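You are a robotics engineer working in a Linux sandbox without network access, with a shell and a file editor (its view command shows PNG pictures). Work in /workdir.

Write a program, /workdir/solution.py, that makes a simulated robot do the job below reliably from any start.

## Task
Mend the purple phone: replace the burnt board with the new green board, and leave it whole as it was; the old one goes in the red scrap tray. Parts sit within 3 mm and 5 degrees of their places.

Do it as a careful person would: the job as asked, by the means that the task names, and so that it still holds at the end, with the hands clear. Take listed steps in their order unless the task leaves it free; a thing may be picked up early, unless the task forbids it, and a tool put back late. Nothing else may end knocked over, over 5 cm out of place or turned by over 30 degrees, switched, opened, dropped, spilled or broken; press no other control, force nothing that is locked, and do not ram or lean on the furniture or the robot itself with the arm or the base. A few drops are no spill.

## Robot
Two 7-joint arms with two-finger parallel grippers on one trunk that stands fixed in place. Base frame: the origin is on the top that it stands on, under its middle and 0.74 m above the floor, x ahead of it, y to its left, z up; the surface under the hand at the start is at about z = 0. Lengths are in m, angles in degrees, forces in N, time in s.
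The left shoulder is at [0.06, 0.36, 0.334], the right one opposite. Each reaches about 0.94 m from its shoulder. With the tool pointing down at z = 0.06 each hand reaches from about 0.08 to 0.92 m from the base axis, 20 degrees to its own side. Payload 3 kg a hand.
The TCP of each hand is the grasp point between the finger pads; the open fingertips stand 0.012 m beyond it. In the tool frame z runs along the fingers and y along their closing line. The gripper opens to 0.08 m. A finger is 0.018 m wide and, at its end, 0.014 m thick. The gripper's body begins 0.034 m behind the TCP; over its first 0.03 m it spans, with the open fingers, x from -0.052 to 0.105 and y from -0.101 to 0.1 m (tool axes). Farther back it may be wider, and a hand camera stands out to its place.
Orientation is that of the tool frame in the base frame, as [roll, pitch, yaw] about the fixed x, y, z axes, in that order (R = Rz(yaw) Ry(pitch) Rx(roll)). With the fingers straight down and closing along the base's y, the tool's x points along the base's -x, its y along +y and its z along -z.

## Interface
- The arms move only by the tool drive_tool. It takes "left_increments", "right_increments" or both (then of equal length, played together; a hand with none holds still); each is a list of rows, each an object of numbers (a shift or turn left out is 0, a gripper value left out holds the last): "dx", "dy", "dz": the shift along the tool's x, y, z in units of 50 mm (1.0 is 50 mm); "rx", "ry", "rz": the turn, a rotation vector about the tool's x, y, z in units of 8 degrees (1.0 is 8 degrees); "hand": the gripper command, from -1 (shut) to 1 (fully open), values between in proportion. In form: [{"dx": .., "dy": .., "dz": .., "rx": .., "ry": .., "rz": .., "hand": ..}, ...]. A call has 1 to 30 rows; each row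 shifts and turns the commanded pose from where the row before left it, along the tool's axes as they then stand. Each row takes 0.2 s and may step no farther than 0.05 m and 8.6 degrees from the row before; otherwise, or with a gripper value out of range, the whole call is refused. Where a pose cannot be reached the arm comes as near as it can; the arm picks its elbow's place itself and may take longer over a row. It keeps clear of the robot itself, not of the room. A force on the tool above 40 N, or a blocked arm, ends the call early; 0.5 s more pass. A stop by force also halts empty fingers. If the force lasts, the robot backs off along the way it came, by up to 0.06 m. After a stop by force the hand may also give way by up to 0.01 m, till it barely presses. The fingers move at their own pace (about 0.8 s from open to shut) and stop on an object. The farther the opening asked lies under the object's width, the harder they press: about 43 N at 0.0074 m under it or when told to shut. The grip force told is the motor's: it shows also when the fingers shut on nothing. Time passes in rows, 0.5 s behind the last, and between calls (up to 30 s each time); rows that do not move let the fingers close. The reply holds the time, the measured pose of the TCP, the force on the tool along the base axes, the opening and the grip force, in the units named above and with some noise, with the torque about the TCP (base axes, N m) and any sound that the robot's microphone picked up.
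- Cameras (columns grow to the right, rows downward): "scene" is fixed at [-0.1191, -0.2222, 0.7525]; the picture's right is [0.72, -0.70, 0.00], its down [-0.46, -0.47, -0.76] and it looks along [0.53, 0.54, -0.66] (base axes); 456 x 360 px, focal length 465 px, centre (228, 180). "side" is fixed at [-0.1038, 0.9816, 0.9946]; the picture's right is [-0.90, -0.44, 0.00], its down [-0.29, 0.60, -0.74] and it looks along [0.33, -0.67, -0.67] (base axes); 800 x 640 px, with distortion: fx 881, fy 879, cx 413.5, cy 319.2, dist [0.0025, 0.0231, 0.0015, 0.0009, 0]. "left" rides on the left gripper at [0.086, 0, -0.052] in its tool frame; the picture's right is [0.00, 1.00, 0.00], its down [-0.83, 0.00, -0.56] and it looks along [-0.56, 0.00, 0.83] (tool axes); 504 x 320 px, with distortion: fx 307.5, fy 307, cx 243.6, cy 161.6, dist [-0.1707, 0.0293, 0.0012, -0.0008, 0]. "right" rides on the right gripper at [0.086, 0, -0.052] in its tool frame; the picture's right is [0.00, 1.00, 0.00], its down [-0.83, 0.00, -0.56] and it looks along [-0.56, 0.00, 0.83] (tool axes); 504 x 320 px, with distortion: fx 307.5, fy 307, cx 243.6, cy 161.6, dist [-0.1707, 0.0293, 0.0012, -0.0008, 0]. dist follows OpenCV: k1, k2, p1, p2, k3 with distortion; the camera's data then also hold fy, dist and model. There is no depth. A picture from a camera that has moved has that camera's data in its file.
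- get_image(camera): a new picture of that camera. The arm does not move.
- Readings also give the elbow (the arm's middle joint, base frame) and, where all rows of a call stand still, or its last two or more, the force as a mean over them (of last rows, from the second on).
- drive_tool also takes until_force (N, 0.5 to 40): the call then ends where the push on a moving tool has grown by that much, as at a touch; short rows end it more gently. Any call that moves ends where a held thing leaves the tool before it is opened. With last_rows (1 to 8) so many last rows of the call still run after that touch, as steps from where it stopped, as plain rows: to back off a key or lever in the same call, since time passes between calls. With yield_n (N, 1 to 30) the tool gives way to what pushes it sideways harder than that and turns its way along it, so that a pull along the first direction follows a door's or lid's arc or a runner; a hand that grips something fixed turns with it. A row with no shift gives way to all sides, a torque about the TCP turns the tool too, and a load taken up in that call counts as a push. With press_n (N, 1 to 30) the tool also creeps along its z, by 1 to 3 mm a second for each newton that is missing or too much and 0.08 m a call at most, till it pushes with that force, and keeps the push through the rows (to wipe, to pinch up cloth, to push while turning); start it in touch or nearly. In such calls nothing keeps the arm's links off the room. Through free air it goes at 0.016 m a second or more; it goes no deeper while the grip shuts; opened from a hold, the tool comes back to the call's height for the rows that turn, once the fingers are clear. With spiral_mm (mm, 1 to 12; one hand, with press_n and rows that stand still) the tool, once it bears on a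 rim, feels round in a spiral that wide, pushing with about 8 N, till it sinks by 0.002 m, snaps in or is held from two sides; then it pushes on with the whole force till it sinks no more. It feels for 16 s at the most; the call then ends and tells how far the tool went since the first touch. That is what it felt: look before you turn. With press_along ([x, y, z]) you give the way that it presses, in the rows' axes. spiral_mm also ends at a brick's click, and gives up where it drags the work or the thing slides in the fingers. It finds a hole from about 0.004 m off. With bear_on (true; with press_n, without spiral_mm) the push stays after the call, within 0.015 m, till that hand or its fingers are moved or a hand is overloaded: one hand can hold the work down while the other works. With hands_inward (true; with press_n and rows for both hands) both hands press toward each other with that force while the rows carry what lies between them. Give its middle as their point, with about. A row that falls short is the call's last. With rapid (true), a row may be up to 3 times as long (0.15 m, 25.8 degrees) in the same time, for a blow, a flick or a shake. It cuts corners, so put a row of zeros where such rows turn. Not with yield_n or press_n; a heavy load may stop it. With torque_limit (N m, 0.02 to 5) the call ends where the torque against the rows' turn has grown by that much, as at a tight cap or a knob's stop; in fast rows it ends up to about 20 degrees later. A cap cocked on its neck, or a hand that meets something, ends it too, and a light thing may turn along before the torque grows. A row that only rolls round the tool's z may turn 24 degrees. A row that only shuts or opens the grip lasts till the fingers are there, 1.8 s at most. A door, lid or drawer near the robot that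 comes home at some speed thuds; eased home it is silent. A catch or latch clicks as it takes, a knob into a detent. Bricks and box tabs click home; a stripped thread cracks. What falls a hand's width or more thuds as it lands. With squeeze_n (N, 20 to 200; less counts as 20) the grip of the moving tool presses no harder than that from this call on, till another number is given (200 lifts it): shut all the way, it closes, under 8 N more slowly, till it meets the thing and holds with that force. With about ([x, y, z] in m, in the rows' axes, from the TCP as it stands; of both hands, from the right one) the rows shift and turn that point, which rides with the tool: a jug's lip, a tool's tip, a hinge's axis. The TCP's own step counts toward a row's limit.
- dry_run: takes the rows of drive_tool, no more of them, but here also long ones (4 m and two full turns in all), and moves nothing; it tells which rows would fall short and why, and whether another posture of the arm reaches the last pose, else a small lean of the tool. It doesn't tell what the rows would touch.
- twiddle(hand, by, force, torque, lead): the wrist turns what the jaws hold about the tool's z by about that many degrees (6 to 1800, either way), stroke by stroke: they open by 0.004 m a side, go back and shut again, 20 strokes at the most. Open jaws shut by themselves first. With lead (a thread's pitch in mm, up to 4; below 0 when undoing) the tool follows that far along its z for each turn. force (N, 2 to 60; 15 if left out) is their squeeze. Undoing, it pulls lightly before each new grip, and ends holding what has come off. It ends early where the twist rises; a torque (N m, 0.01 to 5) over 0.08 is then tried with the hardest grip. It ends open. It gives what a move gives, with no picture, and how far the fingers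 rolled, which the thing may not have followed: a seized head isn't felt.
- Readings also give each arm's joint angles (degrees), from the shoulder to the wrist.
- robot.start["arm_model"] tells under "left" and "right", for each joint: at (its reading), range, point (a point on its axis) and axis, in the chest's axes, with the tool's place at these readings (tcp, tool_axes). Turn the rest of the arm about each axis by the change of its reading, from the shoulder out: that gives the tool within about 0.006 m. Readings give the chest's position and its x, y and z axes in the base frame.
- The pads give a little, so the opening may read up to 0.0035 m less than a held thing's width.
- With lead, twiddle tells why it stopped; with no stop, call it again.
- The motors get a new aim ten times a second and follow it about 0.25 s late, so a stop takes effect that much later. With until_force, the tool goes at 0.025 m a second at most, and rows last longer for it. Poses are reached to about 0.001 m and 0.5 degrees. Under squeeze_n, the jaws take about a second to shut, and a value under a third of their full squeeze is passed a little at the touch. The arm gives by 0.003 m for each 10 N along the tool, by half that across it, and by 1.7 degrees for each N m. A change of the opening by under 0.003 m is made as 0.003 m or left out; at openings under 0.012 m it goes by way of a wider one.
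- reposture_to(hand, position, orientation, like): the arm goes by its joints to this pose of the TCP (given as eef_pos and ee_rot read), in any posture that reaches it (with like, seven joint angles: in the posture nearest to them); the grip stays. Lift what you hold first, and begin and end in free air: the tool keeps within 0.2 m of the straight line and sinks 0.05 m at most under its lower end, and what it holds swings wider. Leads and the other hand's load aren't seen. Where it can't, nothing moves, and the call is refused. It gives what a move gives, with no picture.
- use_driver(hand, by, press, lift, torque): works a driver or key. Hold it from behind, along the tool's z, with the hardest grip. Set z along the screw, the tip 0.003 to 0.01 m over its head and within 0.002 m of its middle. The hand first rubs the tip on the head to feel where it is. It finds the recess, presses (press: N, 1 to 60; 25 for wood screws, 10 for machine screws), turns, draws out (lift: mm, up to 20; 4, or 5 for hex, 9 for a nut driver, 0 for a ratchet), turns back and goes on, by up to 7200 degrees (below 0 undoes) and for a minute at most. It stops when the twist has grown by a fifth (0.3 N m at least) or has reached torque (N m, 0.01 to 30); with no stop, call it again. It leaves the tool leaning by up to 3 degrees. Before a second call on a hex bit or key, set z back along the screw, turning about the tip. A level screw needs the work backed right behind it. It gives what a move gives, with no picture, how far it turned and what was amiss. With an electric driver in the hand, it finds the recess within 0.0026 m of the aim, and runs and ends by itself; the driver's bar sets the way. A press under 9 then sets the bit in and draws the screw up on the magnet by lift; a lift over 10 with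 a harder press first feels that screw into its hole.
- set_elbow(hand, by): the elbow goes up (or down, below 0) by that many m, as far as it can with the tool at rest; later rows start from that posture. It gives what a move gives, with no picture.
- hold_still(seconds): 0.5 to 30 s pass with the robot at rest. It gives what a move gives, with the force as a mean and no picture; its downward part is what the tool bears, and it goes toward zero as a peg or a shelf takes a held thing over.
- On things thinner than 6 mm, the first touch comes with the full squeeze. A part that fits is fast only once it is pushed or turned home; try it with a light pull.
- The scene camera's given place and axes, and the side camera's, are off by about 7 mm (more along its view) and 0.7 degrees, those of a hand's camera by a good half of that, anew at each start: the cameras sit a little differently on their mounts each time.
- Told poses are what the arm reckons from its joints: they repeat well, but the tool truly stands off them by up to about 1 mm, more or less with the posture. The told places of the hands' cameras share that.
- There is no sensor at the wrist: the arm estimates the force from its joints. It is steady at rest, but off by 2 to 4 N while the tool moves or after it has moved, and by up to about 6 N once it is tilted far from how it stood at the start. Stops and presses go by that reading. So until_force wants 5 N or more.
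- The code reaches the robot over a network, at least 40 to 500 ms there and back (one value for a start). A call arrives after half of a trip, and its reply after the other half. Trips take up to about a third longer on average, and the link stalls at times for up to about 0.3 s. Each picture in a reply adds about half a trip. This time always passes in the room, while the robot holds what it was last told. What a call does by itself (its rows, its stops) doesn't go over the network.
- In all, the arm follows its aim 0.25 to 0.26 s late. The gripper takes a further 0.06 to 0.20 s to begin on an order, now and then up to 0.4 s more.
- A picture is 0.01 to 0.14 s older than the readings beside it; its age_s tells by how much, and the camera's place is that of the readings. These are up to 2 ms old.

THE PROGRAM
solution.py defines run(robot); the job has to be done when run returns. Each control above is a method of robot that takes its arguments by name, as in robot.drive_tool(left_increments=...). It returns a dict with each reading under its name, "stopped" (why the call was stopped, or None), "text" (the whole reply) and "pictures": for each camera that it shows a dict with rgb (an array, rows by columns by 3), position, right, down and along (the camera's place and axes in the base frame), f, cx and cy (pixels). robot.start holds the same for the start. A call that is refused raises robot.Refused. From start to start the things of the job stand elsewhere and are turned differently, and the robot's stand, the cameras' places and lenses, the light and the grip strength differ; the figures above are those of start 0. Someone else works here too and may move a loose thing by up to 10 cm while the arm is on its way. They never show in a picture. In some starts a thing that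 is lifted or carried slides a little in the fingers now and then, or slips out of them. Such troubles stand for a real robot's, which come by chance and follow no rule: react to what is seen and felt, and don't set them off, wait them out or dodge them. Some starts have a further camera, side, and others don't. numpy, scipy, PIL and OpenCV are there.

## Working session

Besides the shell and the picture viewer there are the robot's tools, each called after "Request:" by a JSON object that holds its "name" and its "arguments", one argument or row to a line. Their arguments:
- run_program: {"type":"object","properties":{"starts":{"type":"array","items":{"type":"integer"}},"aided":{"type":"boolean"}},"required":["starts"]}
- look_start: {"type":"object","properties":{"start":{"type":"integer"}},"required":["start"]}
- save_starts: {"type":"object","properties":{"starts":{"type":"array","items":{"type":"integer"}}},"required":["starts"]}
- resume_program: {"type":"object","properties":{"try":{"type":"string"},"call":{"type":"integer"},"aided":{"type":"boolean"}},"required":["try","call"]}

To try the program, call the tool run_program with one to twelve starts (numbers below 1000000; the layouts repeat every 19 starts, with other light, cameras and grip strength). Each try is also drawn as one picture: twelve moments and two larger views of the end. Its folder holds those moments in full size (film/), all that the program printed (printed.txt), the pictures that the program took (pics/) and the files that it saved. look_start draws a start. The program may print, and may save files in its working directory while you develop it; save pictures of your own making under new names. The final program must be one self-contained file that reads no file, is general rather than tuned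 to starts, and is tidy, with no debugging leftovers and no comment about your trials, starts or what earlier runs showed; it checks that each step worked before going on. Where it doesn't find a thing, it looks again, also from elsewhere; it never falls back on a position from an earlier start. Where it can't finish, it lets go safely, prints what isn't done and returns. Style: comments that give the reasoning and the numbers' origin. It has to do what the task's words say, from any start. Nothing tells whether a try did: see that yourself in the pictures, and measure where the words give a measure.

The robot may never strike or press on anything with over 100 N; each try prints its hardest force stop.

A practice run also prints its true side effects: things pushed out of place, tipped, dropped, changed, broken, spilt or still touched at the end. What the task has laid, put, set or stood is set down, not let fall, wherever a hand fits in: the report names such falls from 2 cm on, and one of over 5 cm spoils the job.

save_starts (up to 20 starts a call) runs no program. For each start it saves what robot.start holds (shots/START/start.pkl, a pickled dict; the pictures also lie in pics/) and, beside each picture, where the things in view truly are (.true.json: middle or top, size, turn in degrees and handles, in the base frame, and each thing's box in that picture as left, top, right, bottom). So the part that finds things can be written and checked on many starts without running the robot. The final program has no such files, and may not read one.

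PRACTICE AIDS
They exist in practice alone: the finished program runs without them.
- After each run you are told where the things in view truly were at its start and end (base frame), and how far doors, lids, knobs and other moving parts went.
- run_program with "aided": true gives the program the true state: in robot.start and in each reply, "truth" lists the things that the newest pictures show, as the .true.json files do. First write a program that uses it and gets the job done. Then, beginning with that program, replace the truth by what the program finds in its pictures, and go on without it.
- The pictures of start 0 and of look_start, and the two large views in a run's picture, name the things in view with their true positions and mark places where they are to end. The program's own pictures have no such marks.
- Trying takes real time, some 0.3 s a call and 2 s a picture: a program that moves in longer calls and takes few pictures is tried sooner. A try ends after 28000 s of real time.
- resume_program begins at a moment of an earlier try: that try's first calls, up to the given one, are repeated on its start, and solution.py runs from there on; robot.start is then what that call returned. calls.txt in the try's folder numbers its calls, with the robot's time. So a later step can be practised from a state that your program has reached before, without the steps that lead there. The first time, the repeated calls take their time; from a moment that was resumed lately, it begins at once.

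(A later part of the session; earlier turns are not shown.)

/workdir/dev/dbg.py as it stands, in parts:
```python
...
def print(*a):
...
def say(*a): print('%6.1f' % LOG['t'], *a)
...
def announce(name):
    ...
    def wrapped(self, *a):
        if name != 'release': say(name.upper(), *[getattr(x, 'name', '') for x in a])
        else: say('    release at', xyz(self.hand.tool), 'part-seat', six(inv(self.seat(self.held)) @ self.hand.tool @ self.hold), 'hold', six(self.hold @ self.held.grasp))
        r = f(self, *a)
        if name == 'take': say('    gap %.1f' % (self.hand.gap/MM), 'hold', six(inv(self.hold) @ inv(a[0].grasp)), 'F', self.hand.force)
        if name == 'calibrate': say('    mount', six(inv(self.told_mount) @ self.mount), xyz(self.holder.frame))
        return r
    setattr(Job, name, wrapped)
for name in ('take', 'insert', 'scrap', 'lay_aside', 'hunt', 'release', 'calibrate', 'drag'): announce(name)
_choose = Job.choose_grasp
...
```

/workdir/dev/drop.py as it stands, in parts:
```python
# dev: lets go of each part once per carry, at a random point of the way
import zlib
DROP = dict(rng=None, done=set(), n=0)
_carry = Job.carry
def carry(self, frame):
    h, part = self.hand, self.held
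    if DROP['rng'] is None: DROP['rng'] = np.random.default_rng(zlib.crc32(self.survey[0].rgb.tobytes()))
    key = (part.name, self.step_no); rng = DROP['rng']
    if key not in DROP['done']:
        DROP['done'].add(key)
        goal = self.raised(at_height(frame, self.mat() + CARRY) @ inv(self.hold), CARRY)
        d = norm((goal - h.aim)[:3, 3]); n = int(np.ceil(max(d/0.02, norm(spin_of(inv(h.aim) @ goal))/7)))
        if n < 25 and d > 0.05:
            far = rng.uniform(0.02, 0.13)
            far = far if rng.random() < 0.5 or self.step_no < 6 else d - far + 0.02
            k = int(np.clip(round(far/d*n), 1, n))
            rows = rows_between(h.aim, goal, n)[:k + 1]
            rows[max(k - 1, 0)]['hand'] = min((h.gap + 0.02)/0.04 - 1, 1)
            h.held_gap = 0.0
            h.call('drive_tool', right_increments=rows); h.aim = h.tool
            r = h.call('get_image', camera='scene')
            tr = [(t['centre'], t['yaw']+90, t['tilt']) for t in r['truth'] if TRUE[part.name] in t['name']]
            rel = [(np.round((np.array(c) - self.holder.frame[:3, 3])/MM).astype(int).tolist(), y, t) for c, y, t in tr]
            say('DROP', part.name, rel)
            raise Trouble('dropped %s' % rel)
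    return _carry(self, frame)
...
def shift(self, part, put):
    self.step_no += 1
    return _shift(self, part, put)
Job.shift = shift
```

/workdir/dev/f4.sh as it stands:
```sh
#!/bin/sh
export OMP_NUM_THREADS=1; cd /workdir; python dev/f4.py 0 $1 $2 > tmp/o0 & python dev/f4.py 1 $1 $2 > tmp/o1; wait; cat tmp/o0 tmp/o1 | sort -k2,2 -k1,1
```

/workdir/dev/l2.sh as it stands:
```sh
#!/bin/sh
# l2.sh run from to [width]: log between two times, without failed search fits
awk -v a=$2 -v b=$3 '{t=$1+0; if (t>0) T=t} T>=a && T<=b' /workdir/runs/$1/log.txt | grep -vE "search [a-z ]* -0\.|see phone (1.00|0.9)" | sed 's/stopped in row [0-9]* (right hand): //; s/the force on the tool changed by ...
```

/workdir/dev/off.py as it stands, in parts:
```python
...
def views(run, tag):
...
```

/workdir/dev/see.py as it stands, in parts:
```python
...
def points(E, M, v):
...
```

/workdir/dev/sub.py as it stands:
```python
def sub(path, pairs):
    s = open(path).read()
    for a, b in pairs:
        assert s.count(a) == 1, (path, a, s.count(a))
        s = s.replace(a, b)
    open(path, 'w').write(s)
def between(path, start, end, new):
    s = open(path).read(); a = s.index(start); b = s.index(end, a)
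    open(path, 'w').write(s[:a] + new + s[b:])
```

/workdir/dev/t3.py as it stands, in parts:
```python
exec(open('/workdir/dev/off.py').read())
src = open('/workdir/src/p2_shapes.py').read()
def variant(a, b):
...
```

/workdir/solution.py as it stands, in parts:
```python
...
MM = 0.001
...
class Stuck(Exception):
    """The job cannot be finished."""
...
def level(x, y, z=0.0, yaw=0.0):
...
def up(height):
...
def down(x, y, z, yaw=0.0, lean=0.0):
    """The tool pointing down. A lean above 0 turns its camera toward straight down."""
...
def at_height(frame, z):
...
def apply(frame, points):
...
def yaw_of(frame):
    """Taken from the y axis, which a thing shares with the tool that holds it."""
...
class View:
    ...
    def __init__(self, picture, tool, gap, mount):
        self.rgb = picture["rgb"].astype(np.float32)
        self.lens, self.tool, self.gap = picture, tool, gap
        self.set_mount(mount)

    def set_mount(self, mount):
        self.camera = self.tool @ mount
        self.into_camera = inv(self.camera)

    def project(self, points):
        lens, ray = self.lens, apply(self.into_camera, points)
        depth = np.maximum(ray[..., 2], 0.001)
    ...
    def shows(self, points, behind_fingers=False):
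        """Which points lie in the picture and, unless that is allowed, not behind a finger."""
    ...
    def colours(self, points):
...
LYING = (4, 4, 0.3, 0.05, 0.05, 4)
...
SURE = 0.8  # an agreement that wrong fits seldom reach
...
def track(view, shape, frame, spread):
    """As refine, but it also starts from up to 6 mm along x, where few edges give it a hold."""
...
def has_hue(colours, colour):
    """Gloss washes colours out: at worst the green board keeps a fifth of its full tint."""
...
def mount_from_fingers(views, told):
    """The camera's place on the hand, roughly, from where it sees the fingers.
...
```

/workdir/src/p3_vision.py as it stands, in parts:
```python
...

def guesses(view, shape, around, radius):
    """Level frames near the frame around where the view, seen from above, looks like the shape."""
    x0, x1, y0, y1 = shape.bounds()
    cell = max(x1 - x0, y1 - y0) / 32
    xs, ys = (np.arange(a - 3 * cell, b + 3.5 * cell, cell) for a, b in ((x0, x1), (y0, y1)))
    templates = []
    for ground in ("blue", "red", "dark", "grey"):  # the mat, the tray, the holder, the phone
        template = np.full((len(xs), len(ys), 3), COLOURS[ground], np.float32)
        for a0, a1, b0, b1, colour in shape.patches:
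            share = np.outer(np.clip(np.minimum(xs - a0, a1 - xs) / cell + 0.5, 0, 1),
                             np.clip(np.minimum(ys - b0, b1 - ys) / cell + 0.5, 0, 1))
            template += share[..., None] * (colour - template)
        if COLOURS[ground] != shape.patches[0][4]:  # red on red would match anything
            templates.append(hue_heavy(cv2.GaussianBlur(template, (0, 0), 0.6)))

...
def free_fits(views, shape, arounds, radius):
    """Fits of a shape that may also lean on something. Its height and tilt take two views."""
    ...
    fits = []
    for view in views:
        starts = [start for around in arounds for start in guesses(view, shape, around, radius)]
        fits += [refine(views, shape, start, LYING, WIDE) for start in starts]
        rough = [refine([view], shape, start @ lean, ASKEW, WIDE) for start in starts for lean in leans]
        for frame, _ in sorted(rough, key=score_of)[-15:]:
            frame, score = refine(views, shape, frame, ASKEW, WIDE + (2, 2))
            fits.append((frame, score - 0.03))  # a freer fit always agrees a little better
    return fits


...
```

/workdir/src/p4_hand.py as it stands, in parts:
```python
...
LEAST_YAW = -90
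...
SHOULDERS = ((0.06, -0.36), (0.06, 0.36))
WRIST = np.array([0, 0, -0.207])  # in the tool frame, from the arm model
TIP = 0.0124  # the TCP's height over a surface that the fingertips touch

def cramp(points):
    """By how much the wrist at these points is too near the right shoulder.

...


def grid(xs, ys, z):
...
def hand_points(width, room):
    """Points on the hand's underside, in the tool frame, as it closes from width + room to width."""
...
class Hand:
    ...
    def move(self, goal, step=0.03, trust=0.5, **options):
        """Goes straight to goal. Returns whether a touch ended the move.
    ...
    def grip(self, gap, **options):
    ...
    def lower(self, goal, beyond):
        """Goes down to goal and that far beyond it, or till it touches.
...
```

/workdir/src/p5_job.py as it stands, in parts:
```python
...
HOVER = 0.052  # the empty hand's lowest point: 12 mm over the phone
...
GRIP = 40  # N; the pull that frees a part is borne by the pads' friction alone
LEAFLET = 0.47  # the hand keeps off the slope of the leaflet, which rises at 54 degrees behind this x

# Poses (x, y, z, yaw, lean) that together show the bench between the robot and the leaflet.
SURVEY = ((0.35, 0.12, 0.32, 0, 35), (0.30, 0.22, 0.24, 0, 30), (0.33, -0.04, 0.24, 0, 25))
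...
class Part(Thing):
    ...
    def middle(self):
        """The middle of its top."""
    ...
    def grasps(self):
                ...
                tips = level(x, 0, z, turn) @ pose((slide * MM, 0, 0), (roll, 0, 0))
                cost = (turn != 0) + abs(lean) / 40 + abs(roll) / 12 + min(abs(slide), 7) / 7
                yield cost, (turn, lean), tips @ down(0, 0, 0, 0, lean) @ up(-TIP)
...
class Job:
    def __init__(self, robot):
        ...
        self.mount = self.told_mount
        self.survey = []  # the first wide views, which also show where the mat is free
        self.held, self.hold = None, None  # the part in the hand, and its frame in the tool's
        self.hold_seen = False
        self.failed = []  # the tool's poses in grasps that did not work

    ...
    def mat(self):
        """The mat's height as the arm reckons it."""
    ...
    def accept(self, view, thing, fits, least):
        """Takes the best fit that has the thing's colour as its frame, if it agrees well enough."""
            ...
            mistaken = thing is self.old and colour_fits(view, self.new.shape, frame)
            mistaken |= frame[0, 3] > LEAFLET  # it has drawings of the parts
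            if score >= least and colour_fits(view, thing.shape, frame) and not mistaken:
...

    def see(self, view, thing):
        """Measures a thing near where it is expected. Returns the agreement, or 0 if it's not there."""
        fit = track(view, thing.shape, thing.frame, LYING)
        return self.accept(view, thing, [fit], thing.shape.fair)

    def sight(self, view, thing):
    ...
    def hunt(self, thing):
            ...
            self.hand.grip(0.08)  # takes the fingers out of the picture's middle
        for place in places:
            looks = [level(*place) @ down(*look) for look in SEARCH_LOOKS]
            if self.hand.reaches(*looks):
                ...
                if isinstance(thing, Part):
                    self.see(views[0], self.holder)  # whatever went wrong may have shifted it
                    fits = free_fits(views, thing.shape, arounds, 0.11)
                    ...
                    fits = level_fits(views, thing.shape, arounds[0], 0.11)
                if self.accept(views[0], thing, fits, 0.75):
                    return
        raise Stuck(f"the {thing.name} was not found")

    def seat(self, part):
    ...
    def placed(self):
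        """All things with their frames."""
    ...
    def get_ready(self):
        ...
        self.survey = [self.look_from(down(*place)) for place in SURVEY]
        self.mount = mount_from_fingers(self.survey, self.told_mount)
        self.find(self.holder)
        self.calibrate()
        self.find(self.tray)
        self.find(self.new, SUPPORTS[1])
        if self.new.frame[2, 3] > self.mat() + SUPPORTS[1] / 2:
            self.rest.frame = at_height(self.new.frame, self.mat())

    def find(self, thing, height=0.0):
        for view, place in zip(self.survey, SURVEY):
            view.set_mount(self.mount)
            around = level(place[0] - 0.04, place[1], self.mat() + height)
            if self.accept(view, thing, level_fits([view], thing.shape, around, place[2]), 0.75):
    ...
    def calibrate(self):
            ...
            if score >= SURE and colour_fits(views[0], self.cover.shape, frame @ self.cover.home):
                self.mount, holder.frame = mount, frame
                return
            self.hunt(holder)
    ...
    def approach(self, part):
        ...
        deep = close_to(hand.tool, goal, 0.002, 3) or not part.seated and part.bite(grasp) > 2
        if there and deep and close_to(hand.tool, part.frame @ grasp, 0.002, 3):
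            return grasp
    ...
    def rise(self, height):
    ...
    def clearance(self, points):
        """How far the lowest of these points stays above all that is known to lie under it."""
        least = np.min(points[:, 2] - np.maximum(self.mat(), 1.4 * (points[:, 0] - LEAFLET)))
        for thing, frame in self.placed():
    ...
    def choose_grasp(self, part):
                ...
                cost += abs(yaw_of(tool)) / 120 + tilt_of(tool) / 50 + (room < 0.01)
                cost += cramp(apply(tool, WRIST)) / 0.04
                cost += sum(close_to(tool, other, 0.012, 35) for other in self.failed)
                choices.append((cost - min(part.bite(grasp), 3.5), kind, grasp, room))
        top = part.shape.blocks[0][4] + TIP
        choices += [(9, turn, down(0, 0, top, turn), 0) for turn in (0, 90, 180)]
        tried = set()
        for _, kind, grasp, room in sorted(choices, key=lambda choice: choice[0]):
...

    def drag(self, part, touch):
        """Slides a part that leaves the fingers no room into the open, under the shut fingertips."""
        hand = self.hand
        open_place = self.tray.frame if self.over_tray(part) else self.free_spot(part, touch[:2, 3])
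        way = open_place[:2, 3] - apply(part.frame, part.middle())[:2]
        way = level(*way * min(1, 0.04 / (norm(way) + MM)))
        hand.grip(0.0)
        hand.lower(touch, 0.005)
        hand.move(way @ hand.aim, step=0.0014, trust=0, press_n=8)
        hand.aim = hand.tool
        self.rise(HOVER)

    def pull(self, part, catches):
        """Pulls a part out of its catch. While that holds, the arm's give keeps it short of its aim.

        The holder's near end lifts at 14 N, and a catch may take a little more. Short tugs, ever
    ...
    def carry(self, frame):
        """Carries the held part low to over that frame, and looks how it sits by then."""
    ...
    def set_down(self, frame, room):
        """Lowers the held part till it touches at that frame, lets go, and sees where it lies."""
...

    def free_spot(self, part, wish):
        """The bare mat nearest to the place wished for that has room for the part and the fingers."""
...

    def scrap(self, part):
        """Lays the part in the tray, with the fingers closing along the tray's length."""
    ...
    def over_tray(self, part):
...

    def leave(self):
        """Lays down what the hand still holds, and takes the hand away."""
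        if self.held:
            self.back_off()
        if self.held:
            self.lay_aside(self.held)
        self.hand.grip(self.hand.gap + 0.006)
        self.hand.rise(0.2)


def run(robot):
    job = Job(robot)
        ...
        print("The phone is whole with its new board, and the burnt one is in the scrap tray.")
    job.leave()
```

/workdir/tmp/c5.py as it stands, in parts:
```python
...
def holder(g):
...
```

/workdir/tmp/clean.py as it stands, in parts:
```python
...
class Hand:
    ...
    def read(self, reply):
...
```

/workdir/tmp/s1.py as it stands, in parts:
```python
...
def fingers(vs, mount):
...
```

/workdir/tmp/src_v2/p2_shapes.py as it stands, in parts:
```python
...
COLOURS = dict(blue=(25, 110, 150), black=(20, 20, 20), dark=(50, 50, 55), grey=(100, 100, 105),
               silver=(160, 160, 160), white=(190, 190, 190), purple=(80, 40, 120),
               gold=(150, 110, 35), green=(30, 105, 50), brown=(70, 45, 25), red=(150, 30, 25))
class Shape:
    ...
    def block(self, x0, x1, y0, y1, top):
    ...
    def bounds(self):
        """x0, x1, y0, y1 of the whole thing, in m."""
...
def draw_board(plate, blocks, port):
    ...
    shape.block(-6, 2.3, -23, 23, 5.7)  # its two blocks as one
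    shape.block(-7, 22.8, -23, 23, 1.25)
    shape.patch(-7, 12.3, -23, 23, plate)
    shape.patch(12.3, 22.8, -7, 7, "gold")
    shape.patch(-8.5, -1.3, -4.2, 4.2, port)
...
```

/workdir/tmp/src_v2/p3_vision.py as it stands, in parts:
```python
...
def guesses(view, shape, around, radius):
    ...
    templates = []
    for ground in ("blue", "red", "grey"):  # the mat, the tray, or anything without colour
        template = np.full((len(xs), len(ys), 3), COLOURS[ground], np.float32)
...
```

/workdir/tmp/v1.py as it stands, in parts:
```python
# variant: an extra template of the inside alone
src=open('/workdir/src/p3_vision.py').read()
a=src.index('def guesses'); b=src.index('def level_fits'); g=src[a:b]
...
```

```bash
cd /workdir; cat > tmp/ed.py <<'EOF'
exec(open('/workdir/dev/sub.py').read())
P3='/workdir/src/p3_vision.py'
sub(P3,[('''def guesses(view, shape, around, radius):
    """Level frames near the frame around where the view, seen from above, looks like the shape."""
''','''def guesses(view, shape, around, radius, margin=3):
    """Level frames near the frame around where the view, seen from above, looks like the shape.

    So many cells of ground round it are compared too. At -1 only the marks on it count.
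    """
'''),
("(np.arange(a - 3 * cell, b + 3.5 * cell, cell) for a, b in ((x0, x1), (y0, y1)))","(np.arange(a - margin * cell, b + (margin + 0.5) * cell, cell)\n              for a, b in ((x0, x1), (y0, y1)))"),
('''("blue", "red", "dark", "grey"):  # the mat, the tray, the holder, the phone''','''("blue", "red", "grey"):  # the mat, the tray, or anything without colour'''),
('''        starts = [start for around in arounds for start in guesses(view, shape, around, radius)]
''','''        starts = [start for around, margin in itertools.product(arounds, (3, -1))
                  for start in guesses(view, shape, around, radius, margin)]
'''),
("score - 0.03))","score - 0.05))")])
EOF
python tmp/ed.py; timeout 570 dev/f4.sh aerial,old,battery | awk '{print $1,$2,$3,$5,$7,$9,$10}' | paste - - | column -t
```

```text
bash: column: command not found
```

```bash
cd /workdir; cat tmp/o0 tmp/o1 | sort -k2,2 -k1,1 | awk '{print $1,$2,$3,$5,$7,$9,$10}' | paste - - -
```

```text
026130 aerial #34 17 0.89 0.64 	026131 aerial #27 28 0.88 0.50 	026131 aerial #29 28 0.94 0.67 
026132 aerial #112 0 0.99 0.41 	026132 aerial #120 0 0.96 0.39 	026132 aerial #23 0 0.98 0.48 
026134 aerial #27 17 0.93 0.62 	029131 aerial #22 22 0.91 0.65 	029137 aerial #21 0 0.97 0.39 
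029138 aerial #24 0 0.99 0.94 	029139 aerial #128 26 0.86 0.50 	029139 aerial #130 26 0.88 0.45 
029139 aerial #21 18 0.93 0.68 	029140 aerial #24 17 0.94 0.61 	029141 aerial #21 0 0.97 0.50 
026130 battery #45 26 0.95 0.51 	026132 battery #100 0 0.93 0.78 	026132 battery #34 27 0.95 0.56 
026134 battery #38 26 0.95 0.56 	028135 battery #22 0 1.00 0.38 	029131 battery #32 23 0.95 0.55 
029137 battery #31 3 0.89 0.50 	029138 battery #34 1 0.74 0.45 <<<	029138 battery #36 1 0.92 0.49 
029139 battery #111 31 0.69 0.67 <<<	029139 battery #113 31 0.77 0.58 	029139 battery #31 3 0.86 0.79 
029140 battery #34 3 0.94 0.44 	029141 battery #31 21 0.91 0.48 	time each 11.804517534044054    
time each 12.548032442728678    	026130 old #69 0 0.92 0.40 	026130 old #74 0 0.82 0.41 
026130 old #86 31 0.00 0.49 <<<	026130 old #91 31 0.82 0.64 	026132 old #57 7 0.88 0.69 
026134 old #60 0 0.85 0.62 	029131 old #52 22 0.84 0.44 	029137 old #54 180 0.00 0.46 <<<
029138 old #57 21 0.75 0.41 	029139 old #51 0 0.95 0.35 	029139 old #56 0 0.87 0.37 
029139 old #60 0 0.89 0.41 	029141 old #51 50 0.69 0.58 <<<	029141 old #53 50 0.00 0.18 <<<
029141 old #62 48 0.72 0.57 <<<	029141 old #64 48 0.66 0.57 <<<	
```

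```bash
cd /workdir; cat > tmp/ed.py <<'EOF'
exec(open('/workdir/dev/sub.py').read())
P2='/workdir/src/p2_shapes.py'; P4='/workdir/src/p4_hand.py'; P5='/workdir/src/p5_job.py'
sub(P2,[('''    shape.block(-7, 22.8, -23, 23, 1.25)
''','''    shape.block(-7, 22.8, -23, 23, 1.25)
    shape.block(-8.5, -1.3, -4.2, 4.2, 4.25)  # the port
''')])
sub(P5,[('''LEAFLET = 0.47  # the hand keeps off the slope of the leaflet, which rises at 54 degrees behind this x
''','''SLOPE = 1.4  # the leaflet behind the mat leans back at 54 degrees
'''),
('''        self.survey = []  # the first wide views, which also show where the mat is free
''','''        self.survey = []  # the first wide views
        self.plan = self.bare = None  # points on the bench, and which of them show bare mat
        self.leaflet = np.inf  # the x of its foot
'''),
("mistaken |= frame[0, 3] > LEAFLET ","mistaken |= frame[0, 3] > self.leaflet "),
("1.4 * (points[:, 0] - LEAFLET)","SLOPE * (points[:, 0] - self.leaflet)"),
('''    def see(self, view, thing):
        """Measures a thing near where it is expected. Returns the agreement, or 0 if it's not there."""
        fit = track(view, thing.shape, thing.frame, LYING)
        return self.accept(view, thing, [fit], thing.shape.fair)
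''','''    def see(self, view, thing, least=0.0):
        """Measures a thing near where it is expected. Returns the agreement, or 0 if it's not there."""
        fit = track(view, thing.shape, thing.frame, LYING)
        return self.accept(view, thing, [fit], max(thing.shape.fair, least))
'''),
("self.see(views[0], self.holder)  #","self.see(views[0], self.holder, SURE)  #"),
('''        for place in places:
            looks =''','''        best = 0.0
        for place in places:
            looks ='''),
('''                if self.accept(views[0], thing, fits, 0.75):
                    return
        raise Stuck(f"the {thing.name} was not found")
''','''                best = self.accept(views[0], thing, fits, max(best, 0.66)) or best
                if best >= 0.75:
                    return
        if not best:  # a poorer fit is used only when no place shows a good one
            raise Stuck(f"the {thing.name} was not found")
'''),
('''        self.calibrate()
        self.find(self.tray)
''','''        self.calibrate()
        self.map_mat()
        self.find(self.tray)
'''),
('''    def find(self, thing, height=0.0):
        for view, place in zip(self.survey, SURVEY):
            view.set_mount(self.mount)
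''','''    def map_mat(self):
        """Notes where the first views show bare mat, and how far back it reaches beside the phone."""
        for view in self.survey:
            view.set_mount(self.mount)
        self.plan = grid(np.arange(0.14, 0.56, CELL), np.arange(-0.35, 0.4, CELL), self.mat())
        blue = np.any([view.shows(self.plan) & has_hue(view.colours(self.plan), COLOURS["blue"])
                       for view in self.survey], 0)
        self.bare = cv2.medianBlur(blue.astype(np.uint8), 3)  # drops the mat's printed lines
        beside = np.abs(self.plan[0, :, 1] - self.holder.frame[1, 3] + 0.14) < 0.07
        ends = (self.plan[..., 0] * self.bare).max(0)[beside]
        self.leaflet = max(np.percentile(ends, 10), self.holder.frame[0, 3] + 0.11)

    def find(self, thing, height=0.0):
        for view, place in zip(self.survey, SURVEY):
'''),
('''        self.mount = mount_from_fingers(self.survey, self.told_mount)
''','''        self.set_mount(mount_from_fingers(self.survey, self.told_mount))
'''),
('''        for view in self.survey:
            view.set_mount(self.mount)
        self.plan =''','''        self.plan ='''),
('''    def map_mat(self):''','''    def set_mount(self, mount):
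        self.mount = mount
        for view in self.survey:
            view.set_mount(mount)

    def map_mat(self):'''),
("                self.mount, holder.frame = mount, frame\n","                self.set_mount(mount)\n                holder.frame = frame\n"),
("SLOPE = 1.4 ","CELL = 0.005  # the grain of the plan of the mat\nSLOPE = 1.4 "),
('''        if there and deep and close_to''','''        if (there or not part.seated) and deep and close_to'''),
("cost = (turn != 0) + abs(lean)","cost = (turn != 0) + (turn == 270) + abs(lean)"),
("                cost += cramp(apply(tool, WRIST)) / 0.04\n","                cost += cramp(apply(tool, WRIST)) / 0.04 + 2 * wrist_at_limit(tool)\n"),
('''        top = part.shape.blocks[0][4] + TIP
        choices += [(9, turn, down(0, 0, top, turn), 0) for turn in (0, 90, 180)]
''','''        for yaw in (0, 90):
            tool = down(*apply(part.frame, part.middle()), yaw)
            tool = up(-self.clearance(apply(tool, hand_points(0, 0)))) @ tool
            choices.append((9, yaw, inv(part.frame) @ tool, 0))
'''),
])
between(P5,'    def drag(self','    def pull(self','''    def drag(self, part, touch):
        """Slides a part that leaves the fingers no room into the open, under the shut fingertips."""
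        hand = self.hand
        target = self.tray.frame if self.over_tray(part) else self.free_spot(part, touch[:2, 3])
        way = (target - touch)[:2, 3]
        way *= min(1, 0.04 / (norm(way) + MM))
        hand.grip(0.0)
        hand.lower(touch, 0.008)
        rest = hand.force
        for _ in range(8):  # in strokes that keep the push at 8 N, as a leaning part sinks
            push = (hand.force - rest)[2]
            hand.move(level(*way / 8, (push - 8) * 0.3 * MM) @ hand.aim, step=0.0015, trust=0)
        self.rise(HOVER)

''')
between(P5,'    def free_spot(self','    def scrap(self','''    def free_spot(self, part, wish, reach=0.02):
        """The bare mat nearest to the place wished for that has room for the part and the fingers.

        reach is how far it has to stay from the leaflet's foot, for the hand's sake.
        """
        empty = np.ones_like(self.bare)
        for other, frame in self.placed():
            x, y, _ = np.moveaxis(apply(inv(frame), self.plan), -1, 0)
            for x0, x1, y0, y1, _ in other.shape.blocks if other is not part else ():
                empty[(x0 < x) & (x < x1) & (y0 < y) & (y < y1)] = 0
        free = self.plan[..., 0] < self.leaflet - reach - 0.015
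        free &= norm(self.plan[..., :2] - SHOULDERS[1], axis=-1) > 0.26  # the left arm's base
        x0, x1, _, y1 = part.shape.bounds()
        # An open finger stands out by 0.022 m.
        for area, margins in ((self.bare, (0.005, 0.005)), (empty, (0.024, 0.03))):
            cells = 2 * (np.add((max(-x0, x1), y1), margins) // CELL).astype(int) + 1
            free &= cv2.erode(area, np.ones(cells, np.uint8), borderValue=0) > 0
        if not free.any():
            raise Stuck(f"there is no room on the mat for the {part.name}")
        spots = self.plan[free]
        return level(*spots[np.argmin(norm(spots[:, :2] - wish, axis=1) + 10 * cramp(spots))])

    def lay_aside(self, part):
        turn = level(0, 0, 0, 45 * wrist_at_limit(inv(self.hold)))
        x, _, z = apply(turn @ inv(self.hold), hand_points(0.06, 0.02)).T
        wish = part.spot + (0, self.holder.frame[1, 3])
        spot = self.free_spot(part, wish, np.max(x - z / SLOPE)) @ turn
        self.carry(spot)
        self.set_down(spot, 0.012)

''')
between(P5,'    def leave(self','def run(robot)','''    def leave(self):
        """Takes the hand away. What it still holds is first lowered till it touches."""
        hand = self.hand
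        if hand.held_gap:
            hand.move(at_height(hand.aim, self.mat() + TIP), step=0.001, trust=0, until_force=8)
        hand.grip(hand.gap + 0.006)
        hand.rise(0.2)


''')
sub(P5,[('''    job.leave()
''','''    try:
        job.leave()
    except (Trouble, robot.Refused) as reason:
        print(f"The hand could not be taken away: {reason}.")
''')])
sub(P4,[('''def cramp(points):''','''def wrist_at_limit(tool):
    """Near LEAST_YAW the last joint is at its stop, and the elbow has to swing over to help."""
    return abs(yaw_of(tool) - LEAST_YAW) < 40


def cramp(points):''')])
sub('/workdir/dev/dbg.py',[("        if name == 'calibrate':","        if name == 'map_mat': say('    leaflet %.3f' % self.leaflet)\n        if name == 'calibrate':"),("'calibrate', 'drag')","'calibrate', 'drag', 'map_mat')")])
sub('/workdir/dev/drop.py',[("    self.step_no += 1\n","    self.step_no += 1\n    if self.step_no > LAST: raise Stuck('end of test')\n"),("import zlib\n","import zlib\nLAST = 99\nSTEPS = range(99)\n"),("if key not in DROP['done']:","if key not in DROP['done'] and self.step_no in STEPS:")])
EOF
python tmp/ed.py; echo "LAST = 1" > tmp/cfg.py; dev/build.sh "dev/drop.py tmp/cfg.py"; tail -3 solution.py
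```

```text
1366 tmp/clean.py
    return _shift(self, part, put)
Job.shift = shift
LAST = 1
```

Request:
{"name": "run_program", "arguments": {
  "starts": [138,140,134,131],
  "aided": true
}}

```text
start 138: the program ran to its end; ended at 99 s after 74 calls; force stops 0; side effects: none; picture: runs/030_start138/film.png
truly, at the start (base frame, m): new green board middle [0.271, 0.258, 0.016], turned -74.0 degrees; purple back cover middle [0.325, 0.05, 0.035], turned -90.0 degrees; scrap top [0.38, 0.205, 0.004], turned -90.0 degrees; leaflet middle [0.595, 0.101, 0.133], turned -82.0 degrees; red scrap tray middle [0.38, 0.205, 0.01], turned -90.0 degrees; port board rest middle [0.269, 0.257, 0.007], turned -74.0 degrees
truly, at the end (base frame, m): new green board middle [0.271, 0.258, 0.016], turned -74.0 degrees; silver battery pack middle [0.319, 0.05, 0.035], turned -90.0 degrees; black aerial cover middle [0.276, 0.05, 0.035], turned -90.0 degrees; purple back cover middle [0.384, -0.164, 0.005], turned -90.0 degrees; scrap top [0.38, 0.205, 0.004], turned -90.0 degrees; green battery cell middle [0.362, -0.355, 0.013], turned -90.0 degrees; green battery cell middle [0.324, -0.355, 0.013], turned -90.0 degrees; green battery cell middle [0.286, -0.355, 0.013], turned -90.0 degrees; white cell rest middle [0.305, -0.355, 0.003], turned -90.0 degrees; clamped phone middle [0.329, 0.05, 0.019], turned -90.0 degrees; leaflet middle [0.595, 0.101, 0.133], turned -82.0 degrees; orange bank lid middle [0.415, -0.52, 0.007], turned -90.0 degrees; red scrap tray middle [0.38, 0.205, 0.01], turned -90.0 degrees; leaflet middle [0.619, -0.53, 0.133], turned -90.0 degrees
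50 s: back cover: dropped [([10, -77, 14], -2.0, 19)]
94 s: Stopped: end of test. Not done: take off the aerial; take off the battery; take off the sp

start 140: the program ran to its end; ended at 118 s after 72 calls; force stops 0; side effects: none; picture: runs/030_start140/film.png
truly, at the start (base frame, m): new green board middle [0.231, 0.19, 0.016], turned -52.0 degrees; purple back cover middle [0.325, 0.05, 0.035], turned -90.0 degrees; scrap top [0.38, 0.205, 0.004], turned -90.0 degrees; leaflet middle [0.571, -0.005, 0.133], turned -84.0 degrees; clamped phone middle [0.329, 0.05, 0.019], turned -90.0 degrees; red scrap tray middle [0.38, 0.205, 0.01], turned -90.0 degrees; green battery cell middle [0.362, -0.355, 0.013], turned -90.0 degrees; port board rest middle [0.229, 0.188, 0.007], turned -52.0 degrees; green battery cell middle [0.324, -0.355, 0.013], turned -90.0 degrees
truly, at the end (base frame, m): new green board middle [0.231, 0.19, 0.016], turned -52.0 degrees; silver battery pack middle [0.319, 0.05, 0.035], turned -90.0 degrees; black aerial cover middle [0.276, 0.05, 0.035], turned -90.0 degrees; purple back cover middle [0.384, -0.164, 0.005], turned -90.0 degrees; scrap top [0.38, 0.205, 0.004], turned -90.0 degrees; leaflet middle [0.571, -0.005, 0.133], turned -84.0 degrees; green battery cell middle [0.362, -0.355, 0.013], turned -90.0 degrees; green battery cell middle [0.324, -0.355, 0.013], turned -90.0 degrees; green battery cell middle [0.286, -0.355, 0.013], turned -90.0 degrees; white cell rest middle [0.305, -0.355, 0.003], turned -90.0 degrees; clamped phone middle [0.329, 0.05, 0.019], turned -90.0 degrees; green battery cell middle [0.248, -0.355, 0.013], turned -90.0 degrees; orange bank lid middle [0.415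, -0.52, 0.007], turned -90.0 degrees; red scrap tray middle [0.38, 0.205, 0.01], turned -90.0 degrees; orange bank shell middle [0.315, -0.53, 0.006], turned -90.0 degrees; port board rest middle [0.229, 0.188, 0.007], turned -52.0 degrees
62 s: back cover: dropped [([32, -118, 5], 5.0, 0)]
112 s: Stopped: end of test. Not done: take off the aerial; take off the battery; take off the sp

start 134: the program ran to its end; ended at 167 s after 100 calls; force stops 0; side effects: none; picture: runs/030_start134/film.png
truly, at the start (base frame, m): new green board middle [0.255, 0.213, 0.016], turned -77.0 degrees; purple back cover middle [0.325, 0.05, 0.035], turned -90.0 degrees; scrap top [0.38, 0.205, 0.004], turned -90.0 degrees; leaflet middle [0.562, -0.013, 0.133], turned -86.0 degrees; clamped phone middle [0.329, 0.05, 0.019], turned -90.0 degrees; red scrap tray middle [0.38, 0.205, 0.01], turned -90.0 degrees; green battery cell middle [0.362, -0.355, 0.013], turned -90.0 degrees; port board rest middle [0.253, 0.212, 0.007], turned -77.0 degrees
truly, at the end (base frame, m): new green board middle [0.255, 0.213, 0.016], turned -77.0 degrees; silver battery pack middle [0.319, 0.05, 0.035], turned -90.0 degrees; black aerial cover middle [0.276, 0.05, 0.035], turned -90.0 degrees; purple back cover middle [0.384, -0.164, 0.005], turned -90.0 degrees; scrap top [0.38, 0.205, 0.004], turned -90.0 degrees; leaflet middle [0.562, -0.013, 0.133], turned -86.0 degrees; green battery cell middle [0.362, -0.355, 0.013], turned -90.0 degrees; green battery cell middle [0.324, -0.355, 0.013], turned -90.0 degrees; green battery cell middle [0.286, -0.355, 0.013], turned -90.0 degrees; white cell rest middle [0.305, -0.355, 0.003], turned -90.0 degrees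; clamped phone middle [0.329, 0.05, 0.019], turned -90.0 degrees; green battery cell middle [0.248, -0.355, 0.013], turned -90.0 degrees; orange bank lid middle [0.415, -0.52, 0.007], turned -90.0 degrees; red scrap tray middle [0.38, 0.205, 0.01], turned -90.0 degrees; orange bank shell middle [0.315, -0.53, 0.006], turned -90.0 degrees; leaflet middle [0.619, -0.53, 0.133], turned -90.0 degrees
61 s: back cover: dropped [([15, -71, 16], 0.0, 23)]
161 s: Stopped: end of test. Not done: take off the aerial; take off the battery; take off the sp

start 131: the program ran to its end; ended at 136 s after 99 calls; force stops 0; side effects: none; picture: runs/030_start131/film.png
truly, at the start (base frame, m): new green board middle [0.292, 0.204, 0.016], turned -79.0 degrees; purple back cover middle [0.325, 0.05, 0.035], turned -90.0 degrees; scrap top [0.38, 0.205, 0.004], turned -90.0 degrees; leaflet middle [0.552, 0.034, 0.133], turned -93.0 degrees; red scrap tray middle [0.38, 0.205, 0.01], turned -90.0 degrees; port board rest middle [0.29, 0.203, 0.007], turned -79.0 degrees; clamped phone middle [0.329, 0.05, 0.019], turned -90.0 degrees
truly, at the end (base frame, m): new green board middle [0.292, 0.204, 0.016], turned -79.0 degrees; silver battery pack middle [0.319, 0.05, 0.035], turned -90.0 degrees; black aerial cover middle [0.276, 0.05, 0.035], turned -90.0 degrees; purple back cover middle [0.379, -0.165, 0.005], turned -90.0 degrees; scrap top [0.38, 0.205, 0.004], turned -90.0 degrees; green battery cell middle [0.362, -0.355, 0.013], turned -90.0 degrees; green battery cell middle [0.324, -0.355, 0.013], turned -90.0 degrees; green battery cell middle [0.286, -0.355, 0.013], turned -90.0 degrees; white cell rest middle [0.305, -0.355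, 0.003], turned -90.0 degrees; leaflet middle [0.552, 0.034, 0.133], turned -93.0 degrees; clamped phone middle [0.329, 0.05, 0.019], turned -90.0 degrees; green battery cell middle [0.248, -0.355, 0.013], turned -90.0 degrees; orange bank lid middle [0.415, -0.52, 0.007], turned -90.0 degrees; red scrap tray middle [0.38, 0.205, 0.01], turned -90.0 degrees; orange bank shell middle [0.315, -0.53, 0.006], turned -90.0 degrees; port board rest middle [0.29, 0.203, 0.007], turned -79.0 degrees
48 s: back cover: dropped [([8, -71, 15], 0.0, 23)]
131 s: Stopped: end of test. Not done: take off the aerial; take off the battery; take off the sp
```

```bash
cd /workdir; grep -h "leaflet" runs/030_*/log.txt | grep -v Stopped; dev/l2.sh 030_start134 61 165 150; echo; dev/l2.sh 030_start131 48 132 150
```

```text
  27.7     leaflet 0.450
  35.0     leaflet 0.465
  29.8     leaflet 0.510
  35.6     leaflet 0.479
 64.1 HUNT back cover
 70.5 #11 hunt see phone -0.67 [324.3 50.3 -0.4 yaw 0.2 tilt 0.0] d T ([0.329, 0.05, 0.019], 0.0, 0)
 70.5 #11 hunt search back cover 0.95 [340.6 -18.2 11.1 yaw 0.1 tilt 22.8] T ([0.341, -0.02, 0.016], 0.0, 23)
 70.5 TAKE back cover
 70.5 grasp [ 0. 6.7 26.1] turn -0 rel tilt 23 tool [340.6 -22.1 37.7 yaw 0.0 tilt 0.0] room 0 bite 0.0
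 84.7 #13 see back cover 1.00 [341.0 -18.0 11.2 yaw 0.1 tilt 22.8] T ([0.341, -0.02, 0.016], 0.0, 23)
 84.7 grasp [ 0. 6.7 26.1] turn -0 rel tilt 23 tool [341.0 -22.0 37.9 yaw 0.0 tilt 0.0] room 0 bite 0.0
 84.7 DRAG back cover 
 93.2 stop: touch [341.1 -20.8 38.2 yaw 0.0 tilt 0.2] F [2.1 1.1 0.2] gap 0.0
 108.6 HUNT back cover
 115.8 #14 /hunt see phone -0.77 [324.6 50.3 -0.4 yaw 0.1 tilt 0.0] d T ([0.329, 0.05, 0.019], 0.0, 0)
 115.8 #14 /hunt search back cover 0.92 [342.1 -24.6 9.2 yaw 0.2 tilt 19.0] T ([0.342, -0.027, 0.014], 0.0, 20)
 115.8 grasp [-0. 0. 19.] turn -0 rel tilt 0 tool [342.0 -30.8 27.2 yaw 0.2 tilt 19.0] room 0.007 bite 3.6
 130.8 #16 see back cover 1.00 [342.9 -23.9 9.5 yaw 0.1 tilt 19.0] T ([0.342, -0.027, 0.014], 0.0, 20)
 130.8 grasp [-0. 0. 20.1] turn -0 rel tilt 0 tool [342.8 -30.5 28.5 yaw 0.1 tilt 19.0] room 0.015 bite 2.5
 140.3 stop: touch [342.3 -31.9 28.4 yaw 0.1 tilt 18.9] F [ 1.3 -0.5 0.1] gap 0.0729
 140.3 #17 see back cover 0.99 [343.1 -24.2 9.6 yaw 0.1 tilt 19.0] T ([0.342, -0.027, 0.014], 0.0, 20)
 145.3 #18 take see back cover 0.99 [343.8 -24.2 54.0 yaw 0.2 tilt 18.9] T ([0.343, -0.027, 0.059], 0.0, 20)
 145.3 gap 57.3 hold [-1.1 0. 6.5 -0.1 -0.5 -0. ] F [-0.1 -0.2 -2. ]
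 145.3 LAY_ASIDE back cover
 149.2 #19 lay_aside/carry/carry see back cover 0.95 [385.5 -164.1 43.0 yaw 0.2 tilt 0.3] T ([0.385, -0.164, 0.049], 0.0, 1)
 155.9 stop: touch [384.1 -163.8 19.5 yaw 0.3 tilt 0.8] F [0. 0.1 0.8] gap 0.0573
 155.9 release at [384.1 -163.8 19.5 yaw 0.3 tilt 0.8] part-seat [ 59.7 -214.5 -30.2 -0. -0.1 0.2] hold [-1.2 -0.1 6.6 -0.3 0.6 0. ]
 160.9 #20 lay_aside/set_down see back cover 1.00 [384.7 -164.1 -0.2 yaw 0.2 tilt 0.0] T ([0.384, -0.164, 0.005], 0.0, 0)
Stopped: end of test. Not done: take off the aerial; take off the battery; take off the speaker; put the burnt board in the scrap tray; put in the new

 50.4 HUNT back cover
 55.2 #11 hunt see phone -0.68 [325.4 49.5 0.5 yaw 0.1 tilt 0.0] d T ([0.329, 0.05, 0.019], 0.0, 0)
 55.2 #11 hunt search back cover 0.91 [334.9 -19.6 11.6 yaw 0.1 tilt 23.2] T ([0.334, -0.021, 0.016], 0.0, 23)
 55.2 TAKE back cover
 55.2 grasp [ 0. 6.8 26.1] turn -0 rel tilt 23 tool [334.9 -23.6 38.3 yaw 0.0 tilt 0.0] room 0 bite 0.0
 68.6 #13 see back cover 0.99 [335.0 -19.5 11.8 yaw -0.1 tilt 23.2] T ([0.334, -0.021, 0.016], 0.0, 23)
 68.6 grasp [-0. 6.8 26.1] turn 0 rel tilt 23 tool [335.0 -23.5 38.5 yaw 0.0 tilt 0.0] room 0 bite 0.0
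 68.6 DRAG back cover 
 76.2 stop: touch [335.3 -23.3 38.0 yaw -0.1 tilt 0.1] F [1. 0.7 1.7] gap 0.0
 89.1 HUNT back cover
 94.6 #14 /hunt see phone -0.77 [325.3 49.5 0.5 yaw 0.1 tilt 0.0] d T ([0.329, 0.05, 0.019], 0.0, 0)
 94.6 #14 /hunt search back cover 0.82 [336.4 -27.9 8.8 yaw 0.2 tilt 18.0] T ([0.335, -0.029, 0.014], 0.0, 18)
 94.6 grasp [-0. 0. 19.7] turn -0 rel tilt 0 tool [336.2 -34.0 27.5 yaw 0.2 tilt 18.0] room 0.007 bite 2.9
 108.4 #16 see back cover 1.00 [336.6 -27.4 9.1 yaw 0.1 tilt 18.0] T ([0.335, -0.029, 0.014], 0.0, 18)
 108.4 grasp [-0. 0. 19.3] turn -0 rel tilt 0 tool [336.4 -33.4 27.5 yaw 0.1 tilt 18.0] room 0.007 bite 3.3
 114.8 #17 see back cover 1.00 [336.8 -27.7 9.2 yaw 0.0 tilt 18.0] T ([0.335, -0.029, 0.014], 0.0, 18)
 118.4 #18 take see back cover 0.99 [336.3 -27.7 55.9 yaw -0.0 tilt 18.1] T ([0.335, -0.03, 0.06], 0.0, 18)
 118.4 gap 57.0 hold [ 0. 0.1 5.4 0. -0.5 -0.1] F [ 3.7 0. -0.7]
 118.4 LAY_ASIDE back cover
 121.4 #19 lay_aside/carry/carry see back cover 0.95 [380.1 -165.1 45.0 yaw 0.2 tilt 0.6] T ([0.379, -0.165, 0.05], 0.0, 1)
 127.2 stop: touch [380.0 -164.9 18.8 yaw -0.4 tilt 0.7] F [2.5 0.5 2. ] gap 0.057
 127.2 release at [380.0 -164.9 18.8 yaw -0.4 tilt 0.7] part-seat [ 54. -215.1 -30.7 -0.1 0. -0.3] hold [-0. -0. 5.4 -0. 0.7 -0.2]
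 131.2 #20 lay_aside/set_down see back cover 0.98 [380.2 -164.8 0.7 yaw -0.3 tilt 0.0] T ([0.379, -0.165, 0.005], 0.0, 0)
Stopped: end of test. Not done: take off the aerial; take off the battery; take off the speaker; put the burnt board in the scrap tray; put in the new
```

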